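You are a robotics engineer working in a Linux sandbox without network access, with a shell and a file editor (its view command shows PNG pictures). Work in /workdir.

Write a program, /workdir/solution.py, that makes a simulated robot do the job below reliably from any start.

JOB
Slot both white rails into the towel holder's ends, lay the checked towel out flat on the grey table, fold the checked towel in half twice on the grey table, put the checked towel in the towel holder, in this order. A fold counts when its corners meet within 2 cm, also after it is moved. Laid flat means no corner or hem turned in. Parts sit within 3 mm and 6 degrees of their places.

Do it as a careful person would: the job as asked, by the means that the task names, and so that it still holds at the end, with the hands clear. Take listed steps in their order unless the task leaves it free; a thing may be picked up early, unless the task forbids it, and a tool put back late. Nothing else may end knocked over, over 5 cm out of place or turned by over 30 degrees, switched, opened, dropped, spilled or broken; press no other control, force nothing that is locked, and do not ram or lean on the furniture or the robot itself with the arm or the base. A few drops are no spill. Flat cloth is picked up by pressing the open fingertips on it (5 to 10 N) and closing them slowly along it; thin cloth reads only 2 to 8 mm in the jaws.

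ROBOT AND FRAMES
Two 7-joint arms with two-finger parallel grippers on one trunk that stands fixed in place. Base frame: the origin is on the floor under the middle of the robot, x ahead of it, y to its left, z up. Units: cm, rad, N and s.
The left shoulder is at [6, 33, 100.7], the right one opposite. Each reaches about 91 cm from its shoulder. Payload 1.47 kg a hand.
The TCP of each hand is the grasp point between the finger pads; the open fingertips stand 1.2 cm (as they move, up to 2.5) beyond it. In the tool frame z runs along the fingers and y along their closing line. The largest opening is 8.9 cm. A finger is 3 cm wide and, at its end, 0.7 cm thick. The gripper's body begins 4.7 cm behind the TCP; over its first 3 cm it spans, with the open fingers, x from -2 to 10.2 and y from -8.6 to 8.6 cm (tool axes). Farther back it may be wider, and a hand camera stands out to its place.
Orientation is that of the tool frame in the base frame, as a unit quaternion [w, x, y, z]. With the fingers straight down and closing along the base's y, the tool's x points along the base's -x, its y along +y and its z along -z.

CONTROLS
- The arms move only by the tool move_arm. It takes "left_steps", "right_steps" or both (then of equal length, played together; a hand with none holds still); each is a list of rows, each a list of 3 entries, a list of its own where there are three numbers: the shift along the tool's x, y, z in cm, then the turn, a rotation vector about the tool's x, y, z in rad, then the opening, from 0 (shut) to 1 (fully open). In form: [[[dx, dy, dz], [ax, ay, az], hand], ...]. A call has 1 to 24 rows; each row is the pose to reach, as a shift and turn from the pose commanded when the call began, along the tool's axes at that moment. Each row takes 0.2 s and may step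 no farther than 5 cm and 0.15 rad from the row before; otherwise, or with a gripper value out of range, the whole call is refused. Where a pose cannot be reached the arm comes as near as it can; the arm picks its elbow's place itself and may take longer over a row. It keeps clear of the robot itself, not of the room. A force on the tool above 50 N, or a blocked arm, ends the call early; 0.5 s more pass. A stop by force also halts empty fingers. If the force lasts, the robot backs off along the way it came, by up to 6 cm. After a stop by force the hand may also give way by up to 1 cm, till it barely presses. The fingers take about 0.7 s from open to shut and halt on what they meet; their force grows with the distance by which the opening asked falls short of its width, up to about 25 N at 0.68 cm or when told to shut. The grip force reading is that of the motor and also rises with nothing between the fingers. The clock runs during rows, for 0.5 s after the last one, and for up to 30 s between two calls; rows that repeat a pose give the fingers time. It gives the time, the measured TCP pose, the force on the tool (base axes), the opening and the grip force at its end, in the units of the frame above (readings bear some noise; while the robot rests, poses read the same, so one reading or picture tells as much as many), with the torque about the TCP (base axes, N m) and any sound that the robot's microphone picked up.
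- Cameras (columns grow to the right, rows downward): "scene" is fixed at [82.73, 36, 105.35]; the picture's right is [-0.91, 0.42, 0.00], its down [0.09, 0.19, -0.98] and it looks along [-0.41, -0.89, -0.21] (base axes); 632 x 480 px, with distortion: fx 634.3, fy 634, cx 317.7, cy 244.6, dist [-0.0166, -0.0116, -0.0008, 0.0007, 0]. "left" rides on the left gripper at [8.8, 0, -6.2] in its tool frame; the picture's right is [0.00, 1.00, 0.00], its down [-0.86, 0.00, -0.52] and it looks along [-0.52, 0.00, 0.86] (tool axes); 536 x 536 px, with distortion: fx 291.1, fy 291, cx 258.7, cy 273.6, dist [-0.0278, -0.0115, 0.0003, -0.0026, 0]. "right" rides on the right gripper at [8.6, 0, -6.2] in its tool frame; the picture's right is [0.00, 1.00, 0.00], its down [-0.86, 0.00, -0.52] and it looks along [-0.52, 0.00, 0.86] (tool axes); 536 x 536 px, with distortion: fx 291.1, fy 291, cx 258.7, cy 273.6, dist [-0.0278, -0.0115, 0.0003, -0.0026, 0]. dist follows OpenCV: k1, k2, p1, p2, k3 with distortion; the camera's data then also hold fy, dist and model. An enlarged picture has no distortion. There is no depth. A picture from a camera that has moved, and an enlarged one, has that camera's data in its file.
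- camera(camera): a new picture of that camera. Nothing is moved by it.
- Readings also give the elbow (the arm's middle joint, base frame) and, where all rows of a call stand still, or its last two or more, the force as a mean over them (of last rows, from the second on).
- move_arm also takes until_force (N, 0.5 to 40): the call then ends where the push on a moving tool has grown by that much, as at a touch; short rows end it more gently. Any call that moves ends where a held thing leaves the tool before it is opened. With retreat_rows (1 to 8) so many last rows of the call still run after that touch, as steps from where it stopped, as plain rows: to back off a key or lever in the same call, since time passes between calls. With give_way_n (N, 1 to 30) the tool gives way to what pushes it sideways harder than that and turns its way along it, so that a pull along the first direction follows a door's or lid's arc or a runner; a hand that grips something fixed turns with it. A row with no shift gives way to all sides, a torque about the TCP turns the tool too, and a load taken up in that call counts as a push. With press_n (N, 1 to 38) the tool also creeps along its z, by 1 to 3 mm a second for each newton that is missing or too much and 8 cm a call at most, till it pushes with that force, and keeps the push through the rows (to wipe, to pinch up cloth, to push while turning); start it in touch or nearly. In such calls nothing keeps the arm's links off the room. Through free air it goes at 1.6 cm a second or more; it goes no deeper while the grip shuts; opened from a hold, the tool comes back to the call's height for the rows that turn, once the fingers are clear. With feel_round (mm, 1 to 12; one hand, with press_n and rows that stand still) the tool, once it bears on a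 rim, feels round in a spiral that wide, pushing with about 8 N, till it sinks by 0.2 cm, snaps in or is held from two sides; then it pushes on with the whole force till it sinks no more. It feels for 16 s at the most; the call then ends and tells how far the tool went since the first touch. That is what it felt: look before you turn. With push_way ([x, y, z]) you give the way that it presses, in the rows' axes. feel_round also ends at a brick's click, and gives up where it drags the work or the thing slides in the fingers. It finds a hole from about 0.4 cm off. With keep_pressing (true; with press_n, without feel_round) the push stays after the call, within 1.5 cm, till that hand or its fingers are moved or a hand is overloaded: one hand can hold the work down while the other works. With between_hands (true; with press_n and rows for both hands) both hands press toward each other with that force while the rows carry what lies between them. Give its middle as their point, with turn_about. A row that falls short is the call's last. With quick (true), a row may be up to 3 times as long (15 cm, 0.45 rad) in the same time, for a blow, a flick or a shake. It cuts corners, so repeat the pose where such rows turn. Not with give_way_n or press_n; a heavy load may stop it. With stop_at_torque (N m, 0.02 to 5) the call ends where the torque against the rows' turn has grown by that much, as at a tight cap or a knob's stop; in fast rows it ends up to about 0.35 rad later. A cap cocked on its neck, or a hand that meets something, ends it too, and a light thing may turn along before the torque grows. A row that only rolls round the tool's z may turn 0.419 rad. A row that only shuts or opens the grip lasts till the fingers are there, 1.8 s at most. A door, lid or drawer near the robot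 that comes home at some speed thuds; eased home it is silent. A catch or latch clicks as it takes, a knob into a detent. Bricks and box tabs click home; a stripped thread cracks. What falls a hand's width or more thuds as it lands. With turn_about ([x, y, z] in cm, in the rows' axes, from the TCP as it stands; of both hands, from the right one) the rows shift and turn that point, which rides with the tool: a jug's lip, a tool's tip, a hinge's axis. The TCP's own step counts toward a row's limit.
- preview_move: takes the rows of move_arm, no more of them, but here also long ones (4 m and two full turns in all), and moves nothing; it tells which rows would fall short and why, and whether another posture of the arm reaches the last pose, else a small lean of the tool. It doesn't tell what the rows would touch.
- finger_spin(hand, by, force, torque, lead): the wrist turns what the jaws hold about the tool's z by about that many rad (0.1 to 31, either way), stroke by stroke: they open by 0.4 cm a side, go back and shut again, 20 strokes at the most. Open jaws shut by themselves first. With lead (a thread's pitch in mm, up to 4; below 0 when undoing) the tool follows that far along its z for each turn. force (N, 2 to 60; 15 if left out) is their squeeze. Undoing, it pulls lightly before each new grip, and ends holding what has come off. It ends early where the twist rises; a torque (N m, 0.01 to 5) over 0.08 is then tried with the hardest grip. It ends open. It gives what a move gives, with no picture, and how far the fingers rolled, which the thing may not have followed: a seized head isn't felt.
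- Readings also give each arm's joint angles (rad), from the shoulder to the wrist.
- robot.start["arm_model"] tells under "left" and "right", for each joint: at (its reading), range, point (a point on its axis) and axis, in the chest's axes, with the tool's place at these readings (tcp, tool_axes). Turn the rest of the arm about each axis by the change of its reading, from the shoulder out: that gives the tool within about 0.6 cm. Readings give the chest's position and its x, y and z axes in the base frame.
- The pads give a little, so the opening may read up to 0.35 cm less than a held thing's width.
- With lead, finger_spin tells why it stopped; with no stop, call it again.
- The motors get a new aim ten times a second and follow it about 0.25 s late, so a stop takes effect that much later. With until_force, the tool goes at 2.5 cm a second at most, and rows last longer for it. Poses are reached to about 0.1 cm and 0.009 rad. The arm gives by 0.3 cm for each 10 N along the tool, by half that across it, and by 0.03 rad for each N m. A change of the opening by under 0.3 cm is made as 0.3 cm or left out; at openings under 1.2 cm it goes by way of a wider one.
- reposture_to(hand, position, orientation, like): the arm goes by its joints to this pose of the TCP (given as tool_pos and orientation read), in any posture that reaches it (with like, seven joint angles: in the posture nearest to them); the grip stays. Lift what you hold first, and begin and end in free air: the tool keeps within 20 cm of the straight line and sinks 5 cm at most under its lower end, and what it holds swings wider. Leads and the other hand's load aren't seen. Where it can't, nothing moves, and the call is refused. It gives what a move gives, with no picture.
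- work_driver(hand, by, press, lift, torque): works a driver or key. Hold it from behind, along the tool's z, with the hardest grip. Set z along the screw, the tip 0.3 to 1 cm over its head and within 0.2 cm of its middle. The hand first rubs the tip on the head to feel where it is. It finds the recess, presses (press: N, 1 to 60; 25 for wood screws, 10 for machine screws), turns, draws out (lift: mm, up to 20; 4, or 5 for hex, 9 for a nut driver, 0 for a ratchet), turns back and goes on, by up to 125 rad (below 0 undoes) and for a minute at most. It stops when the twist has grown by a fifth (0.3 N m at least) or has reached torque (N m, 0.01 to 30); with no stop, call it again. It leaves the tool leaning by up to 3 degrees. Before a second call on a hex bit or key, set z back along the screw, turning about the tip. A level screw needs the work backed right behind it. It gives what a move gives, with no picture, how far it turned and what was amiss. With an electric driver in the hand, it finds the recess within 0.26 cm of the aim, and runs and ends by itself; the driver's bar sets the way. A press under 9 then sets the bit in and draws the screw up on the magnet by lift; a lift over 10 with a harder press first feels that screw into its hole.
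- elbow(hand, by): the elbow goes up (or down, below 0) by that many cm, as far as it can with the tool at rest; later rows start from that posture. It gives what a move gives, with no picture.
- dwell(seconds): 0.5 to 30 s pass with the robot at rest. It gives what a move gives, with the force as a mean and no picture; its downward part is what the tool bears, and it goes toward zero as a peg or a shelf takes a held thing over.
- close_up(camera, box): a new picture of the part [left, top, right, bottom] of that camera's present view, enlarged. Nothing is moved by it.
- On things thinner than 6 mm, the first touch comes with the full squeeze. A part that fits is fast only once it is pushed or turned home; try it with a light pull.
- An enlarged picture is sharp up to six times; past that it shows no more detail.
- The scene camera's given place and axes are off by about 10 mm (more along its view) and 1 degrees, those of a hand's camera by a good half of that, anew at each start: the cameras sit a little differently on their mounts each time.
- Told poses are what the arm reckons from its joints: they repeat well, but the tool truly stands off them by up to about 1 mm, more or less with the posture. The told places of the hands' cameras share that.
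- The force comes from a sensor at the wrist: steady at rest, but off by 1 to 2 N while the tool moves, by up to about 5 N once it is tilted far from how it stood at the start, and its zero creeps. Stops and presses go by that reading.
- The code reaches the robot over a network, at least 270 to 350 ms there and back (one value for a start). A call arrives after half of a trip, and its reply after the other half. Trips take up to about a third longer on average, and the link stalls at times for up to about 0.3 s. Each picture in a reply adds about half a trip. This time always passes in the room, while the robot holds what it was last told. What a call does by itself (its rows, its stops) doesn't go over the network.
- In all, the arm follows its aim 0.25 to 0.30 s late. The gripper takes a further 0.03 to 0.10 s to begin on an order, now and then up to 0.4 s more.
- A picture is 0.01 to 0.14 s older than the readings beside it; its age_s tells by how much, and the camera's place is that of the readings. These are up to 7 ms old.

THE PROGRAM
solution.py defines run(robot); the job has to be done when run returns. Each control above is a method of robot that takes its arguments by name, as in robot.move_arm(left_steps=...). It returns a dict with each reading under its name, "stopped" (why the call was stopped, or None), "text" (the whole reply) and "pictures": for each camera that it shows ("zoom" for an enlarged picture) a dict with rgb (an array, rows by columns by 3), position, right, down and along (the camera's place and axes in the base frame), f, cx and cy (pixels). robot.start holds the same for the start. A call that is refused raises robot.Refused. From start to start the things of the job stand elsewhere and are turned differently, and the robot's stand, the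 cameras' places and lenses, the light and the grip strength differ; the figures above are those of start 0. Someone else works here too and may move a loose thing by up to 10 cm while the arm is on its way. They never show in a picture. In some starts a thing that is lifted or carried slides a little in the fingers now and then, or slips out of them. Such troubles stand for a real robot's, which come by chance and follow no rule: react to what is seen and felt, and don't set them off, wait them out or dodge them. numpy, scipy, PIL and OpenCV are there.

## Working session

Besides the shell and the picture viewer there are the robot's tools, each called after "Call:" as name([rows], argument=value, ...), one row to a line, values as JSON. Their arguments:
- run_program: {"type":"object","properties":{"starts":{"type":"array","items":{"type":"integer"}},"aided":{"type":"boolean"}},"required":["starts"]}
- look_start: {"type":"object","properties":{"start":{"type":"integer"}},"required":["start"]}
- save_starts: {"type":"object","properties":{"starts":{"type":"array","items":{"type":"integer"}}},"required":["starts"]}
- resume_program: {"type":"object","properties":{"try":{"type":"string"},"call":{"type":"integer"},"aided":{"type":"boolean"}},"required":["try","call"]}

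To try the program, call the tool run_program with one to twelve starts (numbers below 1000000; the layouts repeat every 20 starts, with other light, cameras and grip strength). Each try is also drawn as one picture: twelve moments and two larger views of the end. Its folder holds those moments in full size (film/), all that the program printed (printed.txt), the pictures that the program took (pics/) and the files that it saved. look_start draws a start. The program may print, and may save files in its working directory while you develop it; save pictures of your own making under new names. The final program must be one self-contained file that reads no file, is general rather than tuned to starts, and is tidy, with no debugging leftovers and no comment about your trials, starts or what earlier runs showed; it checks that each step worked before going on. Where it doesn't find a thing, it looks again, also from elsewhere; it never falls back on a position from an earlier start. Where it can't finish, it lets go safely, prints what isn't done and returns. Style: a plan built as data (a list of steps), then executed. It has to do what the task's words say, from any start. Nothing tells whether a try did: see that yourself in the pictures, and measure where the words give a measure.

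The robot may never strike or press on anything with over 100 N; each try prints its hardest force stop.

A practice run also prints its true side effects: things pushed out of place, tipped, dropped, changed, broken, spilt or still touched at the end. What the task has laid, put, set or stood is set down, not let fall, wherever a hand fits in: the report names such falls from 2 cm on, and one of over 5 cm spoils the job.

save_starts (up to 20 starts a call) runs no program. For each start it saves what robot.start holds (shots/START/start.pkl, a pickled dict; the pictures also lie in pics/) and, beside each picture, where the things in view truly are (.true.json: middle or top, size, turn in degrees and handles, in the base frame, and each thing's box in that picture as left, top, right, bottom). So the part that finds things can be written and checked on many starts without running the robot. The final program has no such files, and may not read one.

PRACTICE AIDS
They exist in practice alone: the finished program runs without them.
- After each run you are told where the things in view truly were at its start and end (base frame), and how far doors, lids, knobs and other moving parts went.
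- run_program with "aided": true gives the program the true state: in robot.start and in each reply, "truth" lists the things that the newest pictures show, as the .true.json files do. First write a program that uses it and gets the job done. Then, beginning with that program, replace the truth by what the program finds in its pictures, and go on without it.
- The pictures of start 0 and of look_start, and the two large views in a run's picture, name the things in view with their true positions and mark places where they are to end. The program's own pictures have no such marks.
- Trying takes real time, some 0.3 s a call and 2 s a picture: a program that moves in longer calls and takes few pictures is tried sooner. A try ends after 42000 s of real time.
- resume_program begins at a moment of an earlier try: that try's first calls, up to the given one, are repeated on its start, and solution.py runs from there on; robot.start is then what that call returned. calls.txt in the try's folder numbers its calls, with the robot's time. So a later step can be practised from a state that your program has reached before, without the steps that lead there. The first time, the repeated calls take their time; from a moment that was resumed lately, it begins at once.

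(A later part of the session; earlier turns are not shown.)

```bash
cd /workdir; cat src/60_towel.py
```

```text
# ---------------------------------------------------------------- spreading the towel

SIDE = {"left": 1, "right": -1}
PRESS = 7.0
PINCH_GAP, PINCH_DEPTH, PINCH_INSET = 4.3, 4.1, 1.7
CORNER_DEPTH = {"left": 3.3, "right": PINCH_DEPTH}
HOVER_Z = TABLE_Z + 9
CORNER_DROP, HEM_DROP = 52.0, 47.0
CLOSEST_LOW, CLOSEST_HIGH, UPRIGHT_REACH = 22.0, 13.0, 70.5
EASY_TWIST, DRAG_HALF, BLUNT = 1.7, 14.0, 0.75
ONE_LAYER, ONE_FOLD, MANY_LAYERS = 0.09, 0.17, 0.65
CAMERAS_INWARD = {"left": PI / 2, "right": 3 * PI / 2}
Needs = collections.namedtuple("Needs", "turns zones spans")
LANE = Needs((-0.05, 0.55), (("anything", 5, (24, 24, 17, 17)), ("low things", 6, (24, 24, 17, 17)), ("tall things", 2, (9, 28, 19, 19))),
             ((SHOULDER["left"], (22, 12), 46, 74), (SHOULDER["right"], (22, -12), 46, 74)))


class TowelHands:
    """The ways in which the hands take cloth up and let it go. turns holds each hand's yaw against the way ahead."""

    def __init__(self, arms):
        self.arms = arms
        self.turns = dict.fromkeys(HANDS, PI)

    def pair(self, spot, half, height, lean=0.0, gap=0.0):
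        """Both hands side by side across a spot, their fingertips so high over the table.

        They lean ahead alike: by the given angle, or as far as the reach of either needs.
        """
        points, way = {hand: at_height(spot.at(0, SIDE[hand] * half), TABLE_Z + height) for hand in HANDS}, heading(spot.angle)
        needed = max(lean_to_reach(hand, points[hand] + [0, 0, 2.5], way=way) @ way for hand in HANDS)
        return {hand: fingertips_at(hand, points[hand], spot.angle + self.turns[hand], gap, max(lean, min(needed, 0.8)) * way)
                for hand in HANDS}

    def work_jaws(self, hands, gaps, rise=0.0, **options):
        """Takes the jaws through these openings; opening jaws keep their tips at one height."""
        start = {hand: (self.arms.pos(hand) + [0, 0, rise], self.arms.axes(hand)) for hand in hands}
        self.arms.play([{hand: (pos + axes[:, 2] * max(tip_length(gaps[0]) - tip_length(gap), 0), axes, gap)
                         for hand, (pos, axes) in start.items()} for gap in gaps], **options)

    def descend(self, leg, ground=TABLE_Z):
        """Lowers the hands to the cloth; they stop where they meet something."""
        if not self.arms.go(leg, step=1.2, until_force=8) and max(self.arms.fingertips(hand)[2] for hand in leg) > ground + 3:
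            self.raise_hands(leg)
            raise Missed("the fingers met something on their way to the towel")

    @staticmethod
    def over(places, z, gap):
        """The leg that has the fingertips at this height over their places, each a point and a yaw."""
        return {hand: fingertips_at(hand, at_height(point, z), yaw, gap) for hand, (point, yaw) in places.items()}

    def touch_down(self, places, gap, ground=TABLE_Z):
        self.arms.go(self.over(places, HOVER_Z, gap), rest=1)
        self.descend(self.over(places, TABLE_Z + 0.4, gap), ground)

    def pinch(self, places, gap, least=ONE_FOLD, most=math.inf, ground=TABLE_Z):
        """Presses the open fingertips on the cloth and closes them along it."""
        arms = self.arms
        self.touch_down(places, gap, ground)
        self.work_jaws(places, [gap, *np.linspace(gap, 1.4, 6), 0.0], press_n=PRESS)
        log("pinch", [(hand, arms.fingertips(hand), arms.width(hand), arms.force(hand)[2], arms.here(hand).lean) for hand in places])
        if any(excess(arms.width(hand), least, most) for hand in places):
            self.unpinch(places, gap, HOVER_Z)
            raise Missed("a pinch caught too little cloth or too much")
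        arms.holding |= set(places)

    def unpinch(self, hands, gap, z=HOVER_Z + 6):
        """Opens the jaws while they press, which draws the pinched ridge flat again, and lifts the hands."""
        self.arms.holding -= set(hands)
        self.work_jaws(hands, [0.0] * 3 + [*np.linspace(1.4, gap, 7), gap], press_n=PRESS)
        self.raise_hands(hands, z)

    def move(self, *legs, **options):
        """Moves with cloth in the jaws, and makes sure that it is still there."""
        whole_way = self.arms.go(*legs, **options)
        log("  moved", self.arms.readings["t"], [(hand, self.arms.fingertips(hand), self.arms.width(hand)) for hand in sorted(self.arms.holding)])
        if any(self.arms.width(hand) < 0.07 for hand in self.arms.holding):
            raise Slipped("the towel has left the jaws")
        return whole_way

    def release(self, hands):
        self.arms.holding -= set(hands)
        self.arms.go({hand: self.arms.shifted(hand, 0, PINCH_GAP) for hand in hands})
        self.raise_hands(hands)

    def raise_hands(self, hands, z=HOVER_Z + 6):
        arms = self.arms
        arms.go({hand: arms.shifted(hand, np.array([0, 0, max(0.0, z - arms.fingertips(hand)[2])])) for hand in hands})

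    def swing(self, stroke, rows=6):
        """Swings the hanging towel by this stroke and back, in so many rows, so that corners caught in its folds fall out."""
        start = {hand: (self.arms.pos(hand), self.arms.axes(hand)) for hand in self.arms.holding}
        self.arms.play([{hand: (pos + at_height(stroke * (1 - math.cos(phase)) / 2, 0), axes, 0.0) for hand, (pos, axes) in start.items()}
                        for phase in np.arange(1, 3 * rows + 1) * 2 * PI / rows], quick=True)
        self.arms.call("dwell", seconds=1.0)


class Spreader(TowelHands):
    """Finds the towel, opens it out and lays it flat. hems is the way along which its hems lie, as long as that is known."""

    def __init__(self, arms, eye):
        super().__init__(arms)
        self.eye = eye
        self.holder = self.table = self.lane = self.where = self.cloth = self.half = self.hems = None
        self.strung_out = self.hem_near = False

    def survey(self, holder):
        """Finds the towel and the free part of the table, and chooses the lane in which it is to lie."""
        middle = np.array([52.0, holder.centre[1] + 40])
        views = [self.eye.look(middle + [0, aside], 55) for aside in (-10, 14)]
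        self.holder, self.table = holder, Table(views, middle, holder)
        self.lane = next(self.table.spots(*LANE))
        self.where = self.lane.centre

    def follow(self, holder):
        """Surveys the table afresh if the holder has been moved."""
        if np.linalg.norm(holder.to_world(BOX_CORNERS * HOLDER_SIZE)[:, None] - self.holder.to_world(BOX_CORNERS * HOLDER_SIZE), axis=2).min(1).max() > 1.5:
            self.survey(holder)

    def observe(self, distance=46, z=CLOTH_Z):
        """The whole towel as seen from above; it is looked for all round where it was last."""
        self.arms.park(["left"])
        others = [self.lane.centre, self.holder.centre[:2], self.lane.at(-10, 25), self.lane.at(20), self.lane.at(-20)]
        for _ in range(8):
            try:
                view = self.eye.look(self.where, distance)
                cloth = Cloth(view, self.where, self.table.edge, z)
                dump("cloth", (view, self.where))
            except Trouble:
                if not others:
                    raise
                self.where, distance = others.pop(0), 55
                continue
            self.where = cloth.centre
            if not len(cloth.cut_at):
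                self.cloth = cloth
                log("cloth", cloth.centre, cloth.area, [round(c.flaw, 1) for c in cloth.corners()[:4]])
                return cloth
            self.where, distance = 0.8 * cloth.centre + 0.2 * cloth.cut_at.mean(0), min(distance + 5, 58)
        raise Trouble("the towel could not be brought into view")

    def glance(self, point, height):
        """The towel near a point, seen from the right while the left hand holds it."""
        self.arms.go({"right": fingertips_at("right", at_height(point + [0, -2], TABLE_Z + height), PI / 2, FULL_GAP)}, rest=1)
        view = self.eye.snap()
        dump("cloth", (view, point))
        truth()
        return Cloth(view, point, self.table.edge)

    def corner_grips(self, hand, corner, extra):
        """The ways to pinch a corner, each a cost, a point, a yaw and the turn that then points the cloth at the other hand.

        The jaws close along an edge, as the weave runs.
        """
        lane, lead, other = self.lane, corner.inward, self.arms.here(HANDS[hand == "left"])
        if hand == "right":
            lead = max([lead, *corner.edges], key=lambda way: way @ (self.arms.fingertips("left")[:2] - corner.tip))
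        for (along, across), half_turns in itertools.product((corner.edges, corner.edges[::-1]), (0, 1)):
            point = corner.tip + (CORNER_DEPTH[hand] + extra / 2) * along + (PINCH_INSET + extra) * across
            yaw = nearest_turn(angle_of(along) - PI / 2 + half_turns * PI, easy_yaw(hand, point), 2 * PI)
            aim = fingertips_at(hand, at_height(point, TABLE_Z), yaw, PINCH_GAP)
            tight = 1 - self.table.room(Spot(point, yaw).border(10.5, 4, 7.5, 7.5), "tall things").min()
            far = stretch(hand, aim.pos, orientation(yaw, aim.lean)) - WRIST_RANGE
            crowded = 12 - math.dist(point - LENS[0] * heading(yaw), other.pos[:2] - LENS[0] * heading(other.yaw))
            easy = easy_yaw(hand, lane.at(-8, SIDE[hand] * 14))
            wanted = nearest_turn(yaw + lane.angle - SIDE[hand] * PI / 2 - angle_of(lead), easy if hand == "left" else yaw, 2 * PI)
            held = np.clip(wanted, easy - EASY_TWIST, easy + EASY_TWIST)
            yield (0.15 * (yaw - easy_yaw(hand, point))**2 + 12 * abs(aim.lean @ along) +
                   1.5 * aim.lean @ aim.lean + max(tight, 0) + max(far, 0) + max(crowded, 0) / 3 + max(2 - self.table.room(point), 0) +
                   abs(wanted - held) + 0.3 * abs(along @ lead)), point, yaw, held - lane.angle

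    def pinch_corner(self, hand, find_corners, complaint):
        """Pinches the handiest corner that is found, and gives it. After a miss it looks again, tries another way and asks less of the grip."""
        tried = []
        for extra, least, most in ((0.0, ONE_FOLD, MANY_LAYERS), (0.0, ONE_LAYER, MANY_LAYERS), (1.2, ONE_LAYER, math.inf)):
            ways = [(2 * corner.flaw + cost + sum(4 * math.cos(yaw - old_yaw)**2 + 1 for old, old_yaw in tried if math.dist(old, point) < 7),
                     corner, point, yaw, turn)
                    for corner in find_corners() for cost, point, yaw, turn in self.corner_grips(hand, corner, extra)]
            if not ways:
                raise Trouble(complaint)
            cost, corner, point, yaw, self.turns[hand] = min(ways, key=lambda way: way[0])
            log("grip", hand, cost, point, yaw, self.turns[hand])
            with contextlib.suppress(Missed, OutOfReach):
                self.pinch({hand: (point, yaw)}, PINCH_GAP, least, most)
                return corner
            self.raise_hands([hand])
            tried.append((point, yaw))
        raise Trouble("the towel's corner cannot be pinched")

    def tips(self, hand, point, height):
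        return {hand: fingertips_at(hand, at_height(point, TABLE_Z + height), self.lane.angle + self.turns[hand], 0.0)}

    def abreast(self, ahead, half, height):
        return self.pair(self.lane.moved(ahead), half, height)

    def distances(self, spot, half):
        """How far the hands would be from their shoulders, on either side of a spot."""
        return [np.linalg.norm(spot.at(0, SIDE[hand] * half) - SHOULDER[hand][:2]) for hand in HANDS]

    def nearest(self, ahead, half, least):
        """The place along the lane, no nearer than ahead, that keeps both hands so far from their shoulders."""
        while min(self.distances(self.lane.moved(ahead), half)) < least:
            ahead += 1
        return ahead

    def fetch(self, cloth):
        """Brings a towel that has fallen in or by the holder back to the lane."""
        arms = self.arms
        points, depth = cloth.chart.points[cloth.mask], ndimage.distance_transform_edt(cloth.mask)[cloth.mask]
        to_rim = abs((abs(self.holder.to_local(at_height(points, TABLE_Z))[:, :2]) - HOLDER_SIZE[:2] / 2).max(1))
        point = points[np.argmax(np.minimum(depth * cloth.chart.cell, 4) + np.minimum(to_rim, 8))]
        self.pinch({"right": (point, closing_yaw("right", point, heading(self.holder.angle)))}, 6.0, ground=RIM_Z)
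        self.turns["right"] = PI
        self.move({"right": arms.shifted("right", np.array([0, 0, 45]))}, self.tips("right", self.lane.at(-5, -5), 48), step=3)
        self.put_down()

    def heap_corners(self):
        """The corners of the towel as it lies. If it has been strung out, the end that hung lowest is a true one."""
        cloth = self.observe()
        if (abs(self.holder.to_local(at_height(cloth.centre, TABLE_Z))[:2]) < HOLDER_SIZE[:2] / 2 + 6).all():
            self.fetch(cloth)
            cloth = self.observe()
        self.arms.park(["right"])
        corners, tail = cloth.corners(), cloth.tip_toward(-heading(self.lane.angle))
        return corners + [replace(tail, flaw=min(tail.flaw, 0.4) if self.strung_out else 9.0)]

    def take_corner(self):
        """Takes a corner with the left hand, and notes whether its hem will hang on the robot's side of the diagonal."""
        edges = self.pinch_corner("left", self.heap_corners, "no corner of the towel is in sight").edges
        self.hem_near = self.hems is not None and abs(edges[0] @ self.hems) > abs(edges[1] @ self.hems)
        log("hem near", self.hem_near, self.hems)
        self.strung_out, self.hems = False, None

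    def swing_by_corner(self, hand):
        middle = self.lane.at(-6)
        stroke = 24 * SIDE[hand] * left_of(outward(hand, middle))
        self.move({hand: self.arms.shifted(hand, np.array([0, 0, 12]))}, self.tips(hand, middle - stroke / 2, CORNER_DROP + 5), step=3, rest=1)
        self.swing(stroke)

    def take_diagonal(self):
        """Hangs the towel from the left hand, brushes its lowest corner along the table and takes that with the right."""
        line = Spot(self.lane.at(-9, -3), self.lane.angle + 1.1).moved(26)
        self.swing_by_corner("left")
        self.move(self.tips("left", line.at(-39), CORNER_DROP + 4), step=2.5, rest=3)
        self.move(self.tips("left", line.at(-37), CORNER_DROP), self.tips("left", line.at(-21), CORNER_DROP - 6),
                  self.tips("left", line.centre, 28), step=2.5)

        def tail():
            corner = self.glance(line.at(-28), 22).tip_toward(-heading(line.angle))
            log("tail", corner.tip, corner.flaw, np.linalg.norm(corner.tip - line.centre))
            return [corner] if math.dist(corner.tip, line.centre) > 22 else []

        self.pinch_corner("right", tail, "the towel does not hang from a corner")

    def tauten(self, spot):
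        """Draws the hands apart till the cloth between them pulls; gives half of a span that is just short of that."""
        self.move({"right": self.arms.shifted("right", np.array([0, 0, 8]))}, self.pair(spot, 11.3, 32), step=3)
        self.move(self.pair(spot, 26, 32), step=0.5, until_force=4)
        span = np.linalg.norm(self.arms.fingertips("left") - self.arms.fingertips("right"))
        log("taut", span, self.arms.force("left"), self.arms.force("right"))
        return span / 2 - 0.5

    def lay_flaps(self, spot, way):
        """Lays the two corners that hang between the hands on the table, and frees the right hand.

        They point ahead (way 1) or back (-1), so that the one that ends the left hand's hem lies on top.
        """
        line = spot.moved(0, self.half - 24.5)
        self.move(self.pair(line.moved(8), self.half, 37), step=2.5, rest=1)
        truth('scene')
        self.swing(-9 * heading(line.angle), 4)
        self.move(self.pair(line.moved(16 * way), self.half, 33), step=2, rest=2)
        truth('scene')
        self.move(*[self.pair(line.moved(ahead * way), self.half, height) for ahead, height in ((-5, 22), (-16, 11))], step=2.5)
        with contextlib.suppress(OutOfReach):
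            self.move({**self.tips("left", spot.at(-15 * way, 24), 12 - way), **self.tips("right", spot.at(-17 * way, -11), 2)}, step=2.5)
        self.release(["right"])

    def take_hem(self):
        """Stretches the diagonal, and then trades the right hand's corner for the one next to the left hand's.

        If only the other corner lies open, the left hand lets go, so that the work can start afresh from that one.
        """
        spot, way = self.lane.moved(self.nearest(-21, 11, CLOSEST_LOW) + 17), -1 if self.hem_near else 1

        def next_corner():
            corners = self.glance(spot.at(2 * way, 3), 30).corners()
            log("flaps", [(np.round(spot.locate(c.tip), 1), c.flaw) for c in corners[:5]])
            found = [corner for corner in corners if corner.flaw < 4 and math.dist(spot.locate(corner.tip) * np.array([0.7, 1]), (way, 9)) < 8.5]
            if not found and corners and corners[0].flaw < 1:
                self.move({"left": self.arms.shifted("left", [0, 0, TABLE_Z + 2 - self.arms.fingertips("left")[2]])}, step=2)
                self.release(["left"])
                self.hems = heading(spot.angle + 0.6 * way)
            return found

        self.half = self.tauten(spot.moved(-2))
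        if self.half > TOWEL_WIDTH / 2:
            self.lay_flaps(spot, way)
            self.pinch_corner("right", next_corner, "no corner lies next to the held one")
            self.half = self.tauten(spot.moved(-2))
        if excess(self.half, TOWEL_WIDTH / 2 - 7, TOWEL_WIDTH / 2):
            raise Trouble("the corners in hand do not end one hem")

    def hang(self):
        """Lifts the towel clear by both hands and swings it out."""
        self.move(self.abreast(self.nearest(-24, self.half, CLOSEST_LOW) + 14, self.half, HEM_DROP + 2), step=3, rest=1)
        self.swing(-14 * heading(self.lane.angle))

    def lay_back(self):
        """Lays the towel down toward the robot, so that its free hem lies open; the rest piles up at the lane's near end."""
        half, lane = self.half, self.lane
        self.hang()
        start = self.farthest(half, 73)
        run = min(start - 20 - self.nearest(-26, half, CLOSEST_LOW), 36)
        path = [(start - 20, 38), (start - 20 - run, 38 - run), (start - 20 - run + min(36 - run, 6), 2)]
        self.move(self.abreast(start, half, HEM_DROP), step=2.5, rest=3)
        truth('scene')
        self.move(*[self.abreast(ahead, half, height) for ahead, height in path], step=2.5)
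        self.release(HANDS)
        self.where, self.hems = lane.at(start - 17 - run / 2), left_of(heading(lane.angle))

    def drag(self, spot, half, distance):
        """Presses the closed fingertips on the cloth beside a spot, and draws it so far ahead."""
        def over(ahead, height, wider=0):
            return self.pair(spot.moved(ahead), half + wider, height)

        self.turns = dict(CAMERAS_INWARD)
        self.arms.go(over(-5, 20, 3), over(0, 7), rest=1)
        self.descend(over(0, 0.4))
        self.arms.go(*[over(ahead, 0.1) for ahead in [0, 0, *np.linspace(0, distance, min(8 + round(abs(distance)), 22))]], press_n=PRESS)
        log("dragged", [(hand, self.arms.fingertips(hand), self.arms.force(hand), self.arms.here(hand).lean) for hand in HANDS])
        self.raise_hands(HANDS)
        self.where = self.where + distance * heading(spot.angle)

    def farthest(self, half, reach):
        """The last place along the lane that keeps both hands within this reach of their shoulders."""
        return max(ahead for ahead in range(-20, 27) if max(self.distances(self.lane.moved(ahead), half)) < reach)

    def lay_away(self, aside):
        """Lays the towel down away from the robot, and undoes the pinches by opening the jaws while they press.

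        aside is how far the middle between the hands lies to the left of the towel's.
        """
        def at(ahead, height, lean=0.0):
            return self.pair(self.lane.moved(ahead, aside), self.half, height, lean)

        start = self.nearest(-33, self.half, CLOSEST_HIGH)
        end = min(self.farthest(self.half, UPRIGHT_REACH - 2), max(start + 47, 15))
        self.move(at(start, 45), step=2, rest=3)
        self.move(at(start + 2, 42), at(start + 14, 36.5), at(end - 1, 3.2, 0.6), step=2.5)
        self.move(at(end - 1.6, 0.6, 0.6), at(end, 0.5, 0.45), at(end, 0.4), step=0.8)
        truth('scene')
        self.unpinch(HANDS, PINCH_GAP + 0.5)
        self.where = self.lane.at(end - 19)

    def inset(self, cloth, hem, hand):
        """How far from the towel's side a hand pinches the hem: farther in if that corner is turned in or lies by something."""
        corner = hem.moved(0, SIDE[hand] * TOWEL_WIDTH / 2)
        for inset in PINCH_INSET + np.array([0, 2.7, 4.7])[int(cloth.gap_to(corner.centre) > 1.2):]:
            if self.table.room(corner.moved(-PINCH_DEPTH, -SIDE[hand] * inset).border(4, 4, 1.5, 1.5), "low things").min() > 0.9:
                break
        return inset

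    def take_far_hem(self):
        """Lifts the towel by its far hem; gives how far the middle between the hands lies to the left of the hem's.

        A hem beyond the upright hands' reach is drawn nearer first.
        """
        for _ in range(4):
            hem = self.cloth.hem_toward(heading(self.lane.angle))
            if hem is None:
                raise Trouble("the towel's far hem does not lie open")
            insets = {hand: self.inset(self.cloth, hem, hand) for hand in HANDS}
            aside = (insets["right"] - insets["left"]) / 2
            spot, half = hem.moved(-PINCH_DEPTH, aside), (TOWEL_WIDTH - sum(insets.values())) / 2
            self.half, self.turns = half - 0.2, dict(CAMERAS_INWARD)
            beyond = max(self.distances(spot, half)) - UPRIGHT_REACH
            log("relay", hem.centre, hem.angle, insets, beyond)
            if beyond > 0:
                self.drag(hem.moved(-15), DRAG_HALF - 1.5, -1.1 * beyond - 3)
            else:
                self.arms.go(self.pair(spot.moved(-5), half + 2, 20, gap=PINCH_GAP))
                with contextlib.suppress(Missed):
                    self.pinch({hand: (spot.at(0, SIDE[hand] * half), spot.angle + self.turns[hand]) for hand in HANDS}, PINCH_GAP)
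                    self.move(self.pair(spot.moved(-5), self.half, 12), step=3)
                    return aside
            self.observe()
        raise Trouble("the towel's far hem cannot be pinched")

    def relay(self):
        """Takes the towel by its far hem and lays it out."""
        aside = self.take_far_hem()
        self.hang()
        self.lay_away(aside)

    def turn_over(self):
        """Lays the towel down on its other face, so that what was tucked under comes to lie on top."""
        log("turn over")
        self.take_far_hem()
        self.lay_back()

    def far_hem(self):
        """The middle of the laid towel's far hem, facing outward, and how far a part of that hem lags behind."""
        cloth = self.cloth
        right, left = sorted(sorted(cloth.quadrangle()[0], key=lambda corner: self.lane.locate(corner)[0])[2:],
                             key=lambda corner: self.lane.locate(corner)[1])
        hem = Spot((left + right) / 2, angle_of(left - right) - PI / 2)
        right, *between, left = (cloth.outline[np.argsort(np.linalg.norm(cloth.outline - hem.at(0, aside), axis=1))[:20]].mean(0)
                                 for aside in np.linspace(-DRAG_HALF, DRAG_HALF, 9))
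        hem = Spot((left + right) / 2, angle_of(left - right) - PI / 2)
        if math.cos(hem.angle - self.lane.angle) < 0.9:
            raise Missed("the towel lies askew")
        log("far hem", hem.centre, hem.angle, np.linalg.norm(left - right), [hem.locate(point)[0] for point in between])
        return hem, -min(hem.locate(point)[0] for point in between)

    def smooth(self):
        """Draws the towel straight, and to the middle of the lane, by the very edge of its far hem."""
        hem = self.far_hem()[0]
        slack = TOWEL_LENGTH - side_lengths(self.cloth.quadrangle()[0])[::2].min()
        short = TOWEL_LENGTH / 2 - self.lane.locate(hem.centre)[0]
        log("smooth", slack, short)
        self.drag(hem.moved(-0.8), DRAG_HALF, np.clip(max(short, slack + 2), 3, 16))

    def uncurl(self):
        """If a part of the far hem stands up, draws the towel back, so that it falls over outward."""
        hem, lag = self.far_hem()
        if lag > 0.55:
            self.drag(hem.moved(-15), DRAG_HALF - 1.5, -4.5)
        else:
            self.smooth()

    def flick(self, spot, run):
        """Passes a fingertip outward closely over a corner, which lays over a tip that stands or lies on top, and presses that down."""
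        def cost(hand, yaw):
            room = self.table.room(Spot(spot.centre, yaw).border(10.5, 4, 7.5, 7.5), "tall things").min()
            return (excess(math.dist(spot.centre, SHOULDER[hand][:2]), 30, UPRIGHT_REACH - 5) + max(1 - room, 0) +
                    abs(nearest_turn(yaw - easy_yaw(hand, spot.centre), 0, 2 * PI)))

        hand, yaw = min(itertools.product(HANDS, (spot.angle + PI / 2, spot.angle - PI / 2)), key=lambda way: cost(*way))

        def over(ahead, height):
            return {hand: fingertips_at(hand, at_height(spot.at(ahead), TABLE_Z + height), yaw, 0.0)}

        self.arms.park([HANDS[hand == "left"]])
        with contextlib.suppress(OutOfReach):
            self.arms.go(over(-run, 15), over(-run, 5))
            self.descend(over(-run, 0.7))
            log("flick", hand, spot.centre, run, self.arms.fingertips(hand), self.arms.here(hand).lean)
            self.arms.go(over(-0.6, 0.7), step=0.6, until_force=5)
            self.descend(over(-0.4, 0.05))
        self.raise_hands([hand])

    def press_corners(self, chosen):
        """Strokes the chosen corners of the laid towel flat."""
        corners = self.cloth.quadrangle()[0]
        for corner, before, after in zip(corners, np.roll(corners, 1, 0), np.roll(corners, -1, 0)):
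            if chosen(corner):
                self.flick(Spot(corner, angle_of(unit(corner - before) + unit(corner - after))), 2.5 + 2 * self.cloth.gap_to(corner))

    def turn_out_corners(self):
        self.press_corners(lambda corner: BLUNT - 0.1 < self.cloth.gap_to(corner) < 5)

    def press_near_corners(self):
        """The near corners go underneath in the first fold, where one that stands up would be turned in."""
        self.press_corners(lambda corner: (corner - self.cloth.centre) @ heading(self.lane.angle) < 0)
        self.lay_flat()

    def is_flat(self):
        corners, stray = self.observe().quadrangle()
        truth()
        log("flat?", side_lengths(corners), stray, [self.cloth.gap_to(corner) for corner in corners], corners.ravel())
        return stray < BLUNT and (abs(side_lengths(corners) - [TOWEL_LENGTH + 0.15, TOWEL_WIDTH] * 2) < [0.65, 0.9] * 2).all()

    def lay_flat(self):
        """Lays the towel down and smooths it, again and again, till it is seen to be flat."""
        remedies = ([self.relay, self.uncurl, self.smooth, self.turn_out_corners, self.turn_over] * 3)[:-1]
        while not self.is_flat():
            if not remedies:
                raise Trouble("the towel does not come to lie flat")
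            with contextlib.suppress(Missed):
                remedies.pop(0)()

    def string_out(self, hand):
        """Lays the towel that hangs from this hand along the lane, so that its lowest end lies open."""
        start = self.nearest(-27, 0, CLOSEST_LOW)
        end = max(ahead for ahead in range(-20, 21) if np.linalg.norm(self.lane.at(ahead) - SHOULDER[hand][:2]) < 82)
        self.swing_by_corner(hand)
        self.move(self.tips(hand, self.lane.at(start), CORNER_DROP + 4), step=2.5, rest=3)
        self.move(*[self.tips(hand, self.lane.at(ahead), height)
                    for ahead, height in ((start + 2, CORNER_DROP), (start + 18, CORNER_DROP - 7), (end, 2.5))], step=2.5)
        self.strung_out = True

    def put_down(self):
        """Frees the hands. If one still holds the towel, it first strings it out in the lane."""
        arms = self.arms
        keepers = [hand for hand in HANDS if hand in arms.holding and arms.width(hand) > 0.07][:1]
        arms.holding = set(keepers)
        others = [hand for hand in HANDS if hand not in keepers]
        self.release(others)
        arms.park(others)
        self.where, self.turns = self.lane.centre, dict.fromkeys(HANDS, PI)
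        for hand in keepers:
            with contextlib.suppress(Slipped, OutOfReach):
                self.string_out(hand)
            self.release([hand])
        arms.park(keepers)
```

```bash
cd /workdir; cat src/90_plan.py; cat dev/log.py; cat dev/h9.py; cat dev/build.sh; cat dev/mkstate.py; cat dev/v.sh
```

```text
# ---------------------------------------------------------------- the plan

PATIENCE = 2400.0


@dataclass
class Step:
    """act raises Trouble unless it has worked. The hands are then freed, and the work goes back to a named step.

    Where back_to names several, they take turns from one failure to the next.
    """
    name: str
    act: Callable
    free_hands: Callable
    back_to: list
    tries: int = 8


def clear_away(arms):
    """Opens both hands and takes them away from the work."""
    arms.holding.clear()
    arms.go({hand: arms.shifted(hand, 0, FULL_GAP) for hand in HANDS})
    arms.park()


def make_plan(arms):
    eye = Eye(arms)
    work, spreader = HolderWork(arms, eye), Spreader(arms, eye)
    folder = Folder(arms, spreader)
    stower = Stower(arms, folder, work)
    clear, put_down = partial(clear_away, arms), spreader.put_down
    log(keep(arms, eye, work, spreader, folder, stower))
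    aside, rails, survey = "take the hands aside", "find the rails", "find room on the table"
    hang, flat, stowed = "take the towel by a corner", "lay the towel flat", "see that it lies folded in the holder"
    half, quarter = "see that the first fold meets", "see that the second fold meets"
    return [
        Step(aside, arms.park, clear, [aside]),
        Step("calibrate the camera", work.calibrate, clear, [aside]),
        Step(rails, work.inspect, clear, [rails]),
        Step("slot the first rail", partial(work.fill, 1), clear, [rails]),
        Step("slot the second rail", partial(work.fill, 2), clear, [rails]),
        Step(survey, lambda: spreader.survey(work.holder), clear, [survey]),
        Step(hang, spreader.take_corner, put_down, [hang]),
        Step("take the opposite corner", spreader.take_diagonal, put_down, [hang], 12),
        Step("take it by a hem", spreader.take_hem, put_down, [hang], 12),
        Step("lay it down by that hem", spreader.lay_back, put_down, [hang]),
        Step(flat, spreader.lay_flat, put_down, [hang]),
        Step("press its near corners down", spreader.press_near_corners, put_down, [flat]),
        Step("pinch its middle", folder.pinch_single, put_down, [flat]),
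        Step("fold it in half", partial(folder.fold, FIRST_FOLD), put_down, [hang]),
        Step(half, partial(folder.check, HALF), clear, [half, hang]),
        Step("pinch its new middle", folder.pinch_double, put_down, [half, hang], 12),
        Step("fold it in half again", partial(folder.fold, SECOND_FOLD), put_down, [hang]),
        Step("look at the holder again", stower.confirm_holder, clear, [rails]),
        Step(quarter, partial(folder.check, QUARTER), clear, [quarter, hang]),
        Step("slide the folded towel up to the holder", stower.line_up, clear, [quarter]),
        Step("gather its closed edge", stower.scoop, clear, [quarter]),
        Step("draw it into the holder", stower.tow, put_down, [quarter]),
        Step(stowed, stower.check, clear, [stowed, hang]),
        Step("take the hands clear", clear, clear, [stowed]),
    ]


def execute(plan, arms):
    """Works through the plan; gives the steps that are left undone."""
    names, failures, index = [step.name for step in plan], collections.Counter(), 0
    while index < len(plan):
        step = plan[index]
        try:
            log(begin(step))
            step.act()
            index += 1
        except Trouble as trouble:
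            print(f"Could not {step.name}: {trouble}.")
            log("TROUBLE", repr(trouble))
            with contextlib.suppress(Trouble):
                step.free_hands()
            index = names.index(step.back_to[failures[step.name] % len(step.back_to)])
            failures[step.name] += 1
            if failures[step.name] == step.tries or arms.readings["t"] > PATIENCE:
                break
    return plan[index:]


def run(robot):
    arms = Arms(robot)
    undone = execute(make_plan(arms), arms)
    if undone:
        with contextlib.suppress(Trouble):
            clear_away(arms)
        print("Not done: " + "; ".join(step.name for step in undone) + ".")
    else:
        print("The rails are slotted, and the folded towel is in the holder.")


import pickle
LOG = open('log.txt', 'w')
np.set_printoptions(precision=2, suppress=True, linewidth=250, legacy='1.25')
def _r(a): return round(a, 2) if isinstance(a, float) else [_r(b) for b in a] if isinstance(a, (list, tuple)) else a
def log(*a):
    if a and a[0] is not None: print(*map(_r, a), file=LOG, flush=True)
_N = [0]
_KINDS = (View, Body, Spot, Table, Chart, Corner)
def _plain(o):
    if isinstance(o, (list, tuple)): return [_plain(b) for b in o]
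    if isinstance(o, _KINDS): return dict({k: _plain(v) for k, v in o.__dict__.items()}, _class=type(o).__name__)
    return o
def _unplain(o):
    if isinstance(o, list): return [_unplain(b) for b in o]
    if isinstance(o, dict) and '_class' in o:
        x = object.__new__(globals()[o['_class']]); x.__dict__.update({k: _unplain(v) for k, v in o.items() if k != '_class'}); return x
    return o
def dump(name, o):
    _N[0] += 1; pickle.dump(_plain(o), open(f'dump_{_N[0]:02d}_{name}.pkl', 'wb'))
_ARMS = []
_STATE = ['mount', 'holder', 'held', 'filled', 'table', 'lane', 'where', 'hems', 'hem_near', 'strung_out', 'trail', 'landing', 'packet', 'crease', 'half', 'flap', 'turns', 'way']
def keep(*things): _ARMS[:] = things
def begin(step):
    t = _ARMS[0].readings['t']
    log('STEP', step.name, t)
    pickle.dump([{k: _plain(v) for k, v in x.__dict__.items() if k in _STATE} for x in _ARMS[1:]], open(f'state_{t:06.1f}.pkl', 'wb'))
def restore(state):
    for x, d in zip(_ARMS[1:], state): x.__dict__.update({k: _unplain(v) for k, v in d.items()})
def truth(cam='right'):
    r = _ARMS[0].call('camera', camera=cam) if cam == 'scene' else _ARMS[0].readings
    t = [t for t in r.get('truth', []) if t['name'] == 'checked towel']
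    if t:
        C = np.array(t[0]['own_corners'])
        log('   TRUTH', (C - [*C.mean(0)[:2], 74]).round(1).tolist(), C.mean(0)[:2], t[0]['lies_open'], t[0]['top_z'], 'pairs', np.array([np.linalg.norm(C[i] - C[j]) for i, j in ((0, 3), (1, 2), (0, 1), (3, 2), (0, 2), (1, 3))]).round(1))
        return C
_SCENE = []
def peek(point, w=60, tag=''):
    arms = _ARMS[0]
    if not _SCENE: _SCENE.append(View(arms.call('camera', camera='scene')['pictures']['scene'], np.zeros(6)))
    u, v = _SCENE[0].project(np.asarray(point, float)[None])[0]
    u, v = np.clip(u, w, 631 - w), np.clip(v, w * .75, 479 - w * .75)
    r = arms.call('close_up', camera='scene', box=[int(u - w), int(v - w * .75), int(u + w), int(v + w * .75)])
    log('peek', tag, r.get('t', arms.readings['t']))
def shot(hand, tag=''):
    _ARMS[0].call('close_up', camera=hand, box=[149, 197, 369, 417]); log('shot', tag, hand, _ARMS[0].readings['t'], _ARMS[0].fingertips(hand), _ARMS[0].width(hand))
_begin = begin
def begin(step):
    if _ARMS[0].readings['t'] > CAP and ('a corner' in step.name or 'rail' in step.name or 'flat' in step.name): raise SystemError('time')
    _begin(step)
CAP = 1150
def run(robot):
    arms = Arms(robot)
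    try: print([s.name for s in execute(make_plan(arms), arms)])
    except SystemError: print('time cap')
#!/bin/bash
# build.sh [dev files appended] | final
cd /workdir
if [ "$1" == final ]; then cat src/*.py | grep -v -E '^\s*(log|dump|truth)\(' > solution.py; else cat src/*.py dev/log.py $@ > solution.py; fi
python3 -c "import ast;ast.parse(open('solution.py').read())"; date
"""mkstate.py RUN:t ... -> dev/states.py (states of earlier tries, keyed by time, for resume_program)"""
import sys, pickle, zlib, base64, numpy as np
def slim(o):
    if isinstance(o, dict):
        if o.get('_class') == 'Chart': return {k: v for k, v in o.items() if k != 'points'}
        return {k: slim(v) for k, v in o.items()}
    if isinstance(o, list): return [slim(v) for v in o]
    if isinstance(o, np.ndarray) and o.size > 1000: return o.round(1).astype(np.float16)
    return o
out = {}
for a in sys.argv[1:]:
    run, t = a.split(':')
    out[float(t)] = (run, base64.b64encode(zlib.compress(pickle.dumps(slim(pickle.load(open(f'/workdir/runs/{run}/state_{float(t):06.1f}.pkl', 'rb')))), 9)).decode())
open('/workdir/dev/states.py', 'w').write('STATES = ' + repr(out) + '''
def resume(robot):
    import zlib, base64
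    arms = Arms(robot); plan = make_plan(arms)
    run, blob = STATES[min(STATES, key=lambda t: abs(t - robot.start['t']))]
    restore(pickle.loads(zlib.decompress(base64.b64decode(blob))))
    table = _ARMS[3].table
    if table is not None:
        c = table.chart; c.points = c.origin + c.cell * np.moveaxis(np.indices((c.size, c.size)), 0, -1)
        table._to = {k: v.astype(float) for k, v in table._to.items()}
    return (int(run.split('start')[1]), plan, *_ARMS)
def own():
    return np.array([t for t in _ARMS[0].call('camera', camera='scene')['truth'] if t['name'] == 'checked towel'][0]['own_corners'])
''')
#!/bin/bash
cd /workdir; echo "V = dict($1)" > dev/var.py; bash dev/build.sh dev/states.py ${2:-dev/l1.py} dev/var.py
```

```bash
cd /workdir; cat > dev/chain.py <<'EOF'
"""2D hanging strip: angle of the last link and tip speed at touch-down, for many cases at once."""
import numpy as np, itertools
def touch(rows, N, L, c, damp, tau, order, clear, dt=0.002, lean=0.0):
    # rows: (K,2) (ahead, height above the hanging length) from rest at rows[0]; vectorised over case arrays
    c, damp, tau, order, clear = map(np.asarray, (c, damp, tau, order, clear)); B = len(c); l = L / N; g = 981.
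    k = (g * c**3 / l / l)[:, None]       # joint stiffness / (mass per link)
    m = np.ones(N); m[-1] = 0.8
    tail = np.cumsum(m[::-1])[::-1]
    Mm = np.array([[tail[max(i, j)] for j in range(N)] for i in range(N)]) * l * l
    th = np.zeros((B, N)); w = np.zeros((B, N))
    D = np.eye(N) - np.eye(N, k=-1); Kk = D.T @ D
    p1 = np.tile(rows[0], (B, 1)).astype(float); p = p1.copy(); v = np.zeros((B, 2))
    t1 = np.where(order == 1, tau - 0.02, tau / 2)[:, None]; t2 = tau[:, None] - t1
    out = np.full((B, 4), np.nan); T = 0.2 * np.arange(len(rows))
    for t in np.arange(0, T[-1] + 0.5, dt):
        aim = np.array([np.interp(t, T, rows[:, 0]), np.interp(t, T, rows[:, 1])])
        p1 += (aim - p1) / t1 * dt; vn = (p1 - p) / t2; a = (vn - v) / dt; v = vn; p += v * dt
        d = th[:, :, None] - th[:, None, :]
        M = Mm * np.cos(d) + dt * (k[:, :, None] * (dt + 0.01)) * Kk
        s, co = np.sin(th), np.cos(th)
        vx = v[:, :1] + np.cumsum(l * co * w, 1); vz = v[:, 1:] + np.cumsum(l * s * w, 1)
        fx = np.cumsum((m * (-a[:, :1] - damp[:, None] * vx))[:, ::-1], 1)[:, ::-1]
        fz = np.cumsum((m * (-a[:, 1:] - g - damp[:, None] * vz))[:, ::-1], 1)[:, ::-1]
        Q = l * (fx * co + fz * s) - np.einsum('bij,bj->bi', Mm * np.sin(d), w * w) - k * ((th + 0.01 * w) @ Kk)
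        w += np.linalg.solve(M, Q[..., None])[..., 0] * dt; th += w * dt
        z = p[:, 1] + clear + L - l * np.cos(th).sum(1)
        new = (z <= 0) & np.isnan(out[:, 0])
        out[new] = np.c_[np.degrees(th[:, -2]), vx[:, -1], np.full(B, t), p[:, 0] + l * np.sin(th).sum(1)][new]
        if not np.isnan(out[:, 0]).any(): break
    return out
CASES = np.array(list(itertools.product((1.8, 3.0), (0.5, 3.0), (0.12, 0.24), (1, 2), (-0.7, 0.7))))
def report(name, rows, N=11, L=22.5):
    o = touch(np.array(rows, float), N, L, *CASES.T)
    print(f'{name:70s} angle', np.percentile(o[:, 0], [0, 25, 50, 100]).round(), 'vx', np.percentile(o[:, 1], [0, 50, 100]).round(), 't', np.percentile(o[:, 2], [0, 100]).round(2), 'x', np.percentile(o[:, 3], [0, 100]).round())
    return o
if __name__ == '__main__':
    for rows in ([(0, 4), (-13, 0), (-24, -9), (-30, -19)],
                 [(0, 2), (-14, 0), (-24, -9), (-30, -19)],
                 [(-10, 4), (-5, 4), (0, 3), (-13, -1), (-24, -9), (-30, -19)],
                 [(-14, 4), (-7, 4), (0, 3), (-13, -1), (-24, -9), (-30, -19)],
                 [(-14, 4), (-7, 4), (0, 3), (-10, -2), (-20, -9), (-30, -19)],
                 [(-20, 4), (-10, 4), (0, 3), (-10, -2), (-20, -9), (-30, -19)],
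                 [(-20, 4), (-10, 4), (0, 3), (-10, -4), (-20, -11), (-30, -19)],
                 [(-20, 4), (-10, 4), (0, 3), (-5, -3), (-10, -5), (-15, -8)],
                 [(0, 4), (-6, 4), (-12, 4), (-6, 4), (0, 3), (-6, -3), (-12, -5), (-17, -8)],
                 [(0, 4), (-7, 4), (-14, 4), (-7, 4), (0, 3), (-8, -3), (-15, -7), (-20, -10)],
                 ): report(str(rows), rows)
EOF
time python3 dev/chain.py
```

```text
[(0, 4), (-13, 0), (-24, -9), (-30, -19)]                              angle [24. 29. 37. 55.] vx [-98. -70. -47.] t [0.36 0.46] x [-8. -3.]
[(0, 2), (-14, 0), (-24, -9), (-30, -19)]                              angle [28. 31. 40. 59.] vx [-99. -71. -45.] t [0.36 0.45] x [-8. -3.]
[(-10, 4), (-5, 4), (0, 3), (-13, -1), (-24, -9), (-30, -19)]          angle [34. 38. 47. 67.] vx [-126.  -84.  -48.] t [0.8  0.88] x [-7. -2.]
[(-14, 4), (-7, 4), (0, 3), (-13, -1), (-24, -9), (-30, -19)]          angle [35. 41. 50. 73.] vx [-136.  -89.  -52.] t [0.82 0.89] x [-7. -3.]
[(-14, 4), (-7, 4), (0, 3), (-10, -2), (-20, -9), (-30, -19)]          angle [33. 37. 47. 66.] vx [-117.  -70.  -21.] t [0.78 0.87] x [-3.  1.]
[(-20, 4), (-10, 4), (0, 3), (-10, -2), (-20, -9), (-30, -19)]         angle [36. 42. 51. 75.] vx [-135.  -82.  -32.] t [0.8 0.9] x [-4.  0.]
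[(-20, 4), (-10, 4), (0, 3), (-10, -4), (-20, -11), (-30, -19)]        angle [ 5. 46. 56. 80.] vx [-122.  -69.   65.] t [0.66 0.88] x [-3.  2.]
[(-20, 4), (-10, 4), (0, 3), (-5, -3), (-10, -5), (-15, -8)]           angle [-2. 22. 36. 57.] vx [-124.  -55.   78.] t [0.6  0.89] x [-2.  5.]
[(0, 4), (-6, 4), (-12, 4), (-6, 4), (0, 3), (-6, -3), (-12, -5), (-17, -8)] angle [-1. 23. 37. 59.] vx [-141.  -64.   72.] t [0.99 1.31] x [-1.  4.]
[(0, 4), (-7, 4), (-14, 4), (-7, 4), (0, 3), (-8, -3), (-15, -7), (-20, -10)] angle [11. 39. 48. 74.] vx [-152.  -78.   59.] t [1.09 1.31] x [-1.  3.]
real	0m1.502s
user	0m1.352s
sys	0m0.059s
```

```bash
cd /workdir; grep -n -A32 "STEP fold it in half 5" runs/094_start322/log.txt | cut -c1-260; awk '{print}' runs/094_start322/calls.txt | grep -n -E " (49[0-9]|5[0-3][0-9])\.[0-9]" | cut -c1-160 | head -40
```

```text
114:STEP fold it in half 501.9
115-spot [49.   -7.86] 56.0 0.92 [4.5, 2.0, 1.8] [58. 41. 27. 50. 30. 45. 77.]
116-spot [52.   -9.86] 60.0 1.85 [6.96, 2.0, 2.06] [61. 43. 27. 54. 35. 47. 79.]
117-spot [ 56.   -11.86] 60.0 6.46 [6.8, 1.58, 2.0] [66. 47. 30. 58. 39. 52. 82.]
118-spot [46.   -5.86] 60.0 10.89 [2.0, 3.81, 1.58] [54. 40. 25. 49. 28. 40. 76.]
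119-spot [47.   -5.86] 48.0 12.46 [3.0, 1.5, 1.12] [57. 40. 29. 46. 25. 47. 76.]
120-spot [ 60.   -13.86] 60.0 14.47 [6.5, 1.8, 1.58] [70. 50. 33. 62. 44. 56. 85.]
121-spot [46.   -9.86] 4.0 20.46 [2.55, 1.5, 2.0] [65. 37. 42. 31. 26. 67. 65.]
122-spot [50.   -9.86] 0.0 21.74 [3.0, 2.0, 2.5] [69. 41. 46. 34. 31. 73. 67.]
123-spot [43.   -6.86] 20.0 24.77 [2.5, 2.24, 1.0] [59. 36. 37. 33. 20. 56. 67.]
124-spot [42.   -9.86] 8.0 26.76 [2.5, 1.5, 2.0] [62. 34. 38. 28. 21. 62. 62.]
125-spot [54.   -9.86] 0.0 27.65 [2.69, 2.0, 1.8] [72. 44. 48. 38. 35. 76. 71.]
126-spot [46.   -9.86] -4.0 31.85 [3.54, 2.5, 4.5] [66. 38. 45. 29. 29. 70. 62.]
127-landing [49.   -7.86] 56.0 0.6
128-  moved 506.6 [['left', array([57.16,  5.21, 99.85]), 0.25], ['right', array([ 50.85, -23.82, 100.11]), 0.25]]
129-   TRUTH [[-2.5, -17.2, 4.1], [4.3, 15.8, 3.8], [3.2, 16.6, 3.8], [-4.9, -15.4, 4.6]] [53.72 -9.15] 0.06 101.7 pairs [ 3.   1.4 33.7 33.  34.3 32.5]
130-  moved 512.7 [['left', array([ 50.82,  21.29, 100.84]), 0.25], ['right', array([ 75.37,   4.82, 100.96]), 0.25]]
131-  moved 519.6 [['left', array([37.68,  1.9 , 77.39]), 0.25], ['right', array([ 62.36, -14.73,  77.37]), 0.25]]
132-hover [[0.58, 0.45, 0.5, 2.07, -0.83, 1.16, 1.0], [-0.75, 0.82, 0.93, 2.13, -0.66, 0.16, 1.14]]
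133-   TRUTH [[14.9, -9.2, 0.3], [-13.1, 9.6, 0.3], [-13.7, 9.3, 0.1], [12.0, -9.8, 0.1]] [58.53  7.05] 0.41 78.8 pairs [ 2.9  0.7 33.8 32.  34.1 31.7]
134-laid [[0.83, 0.72, 0.53, 1.74, -0.79, 1.36, 1.13], [-1.21, 0.82, 1.03, 2.41, -0.75, 0.14, 0.94]]
135-   TRUTH [[14.7, -9.4, 0.4], [-13.3, 9.4, 0.4], [-13.5, 9.6, 0.1], [12.2, -9.6, 0.1]] [54.33  0.95] 0.51 76.5 pairs [ 2.5  0.4 33.8 32.  34.  31.8]
136-left [[0.71, 0.33, 0.6, 1.74, -0.62, 1.58, 0.85], [-1.51, 0.74, 1.67, 2.28, -0.5, 0.58, 1.01]]
137-REPOSTURE right 531.8 [ 21.23 -66.04 108.22] [-2.5, 1.23, 2.29, 1.99, -0.9, 2.02, -0.23]
138-   -> 536.8 [ 21.04 -66.01 107.99] [-0.27, -0.53, -0.66, 2.09, -0.32, 1.49, -0.83]
139-STEP see that the first fold meets 536.8
140-cloth [48.58 -8.66] 789.8 [0.2, 0.3, 0.5, 0.6]
141-folded [33.6  23.33 33.26 23.49] 0.48 [33.95, 23.88] [ 69.13  -8.34  41.2   10.33  28.19  -9.04  55.76 -27.64]
142-   TRUTH [[14.7, -9.4, 0.4], [-13.3, 9.4, 0.4], [-13.5, 9.6, 0.1], [12.2, -9.6, 0.1]] [54.33  0.95] 0.52 74.7 pairs [ 2.5  0.4 33.8 32.  34.  31.8]
143-STEP pinch its new middle 544.7
144-crease [48.34 -9.  ] -34.3 skew 7.19
145-shot p1 right 559.0 [ 42.75 -17.43  74.37] 3.0
146-pinch [['right', array([ 42.49, -17.49,  74.67]), 0.36, 1.0]]
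178:178 491.6 s move_arm
179:179 494.0 s move_arm
180:180 498.3 s move_arm
181:181 501.9 s move_arm
182:182 502.2 s camera
183:183 503.5 s preview_move
184:184 506.6 s move_arm
185:185 506.9 s camera
186:186 512.7 s move_arm
187:187 518.5 s move_arm
188:188 519.6 s move_arm
189:189 520.0 s camera
190:190 521.8 s move_arm
191:191 522.0 s camera
192:192 523.4 s move_arm
193:193 525.0 s move_arm
194:194 527.4 s move_arm
195:195 531.8 s move_arm
196:196 536.8 s reposture_to
```

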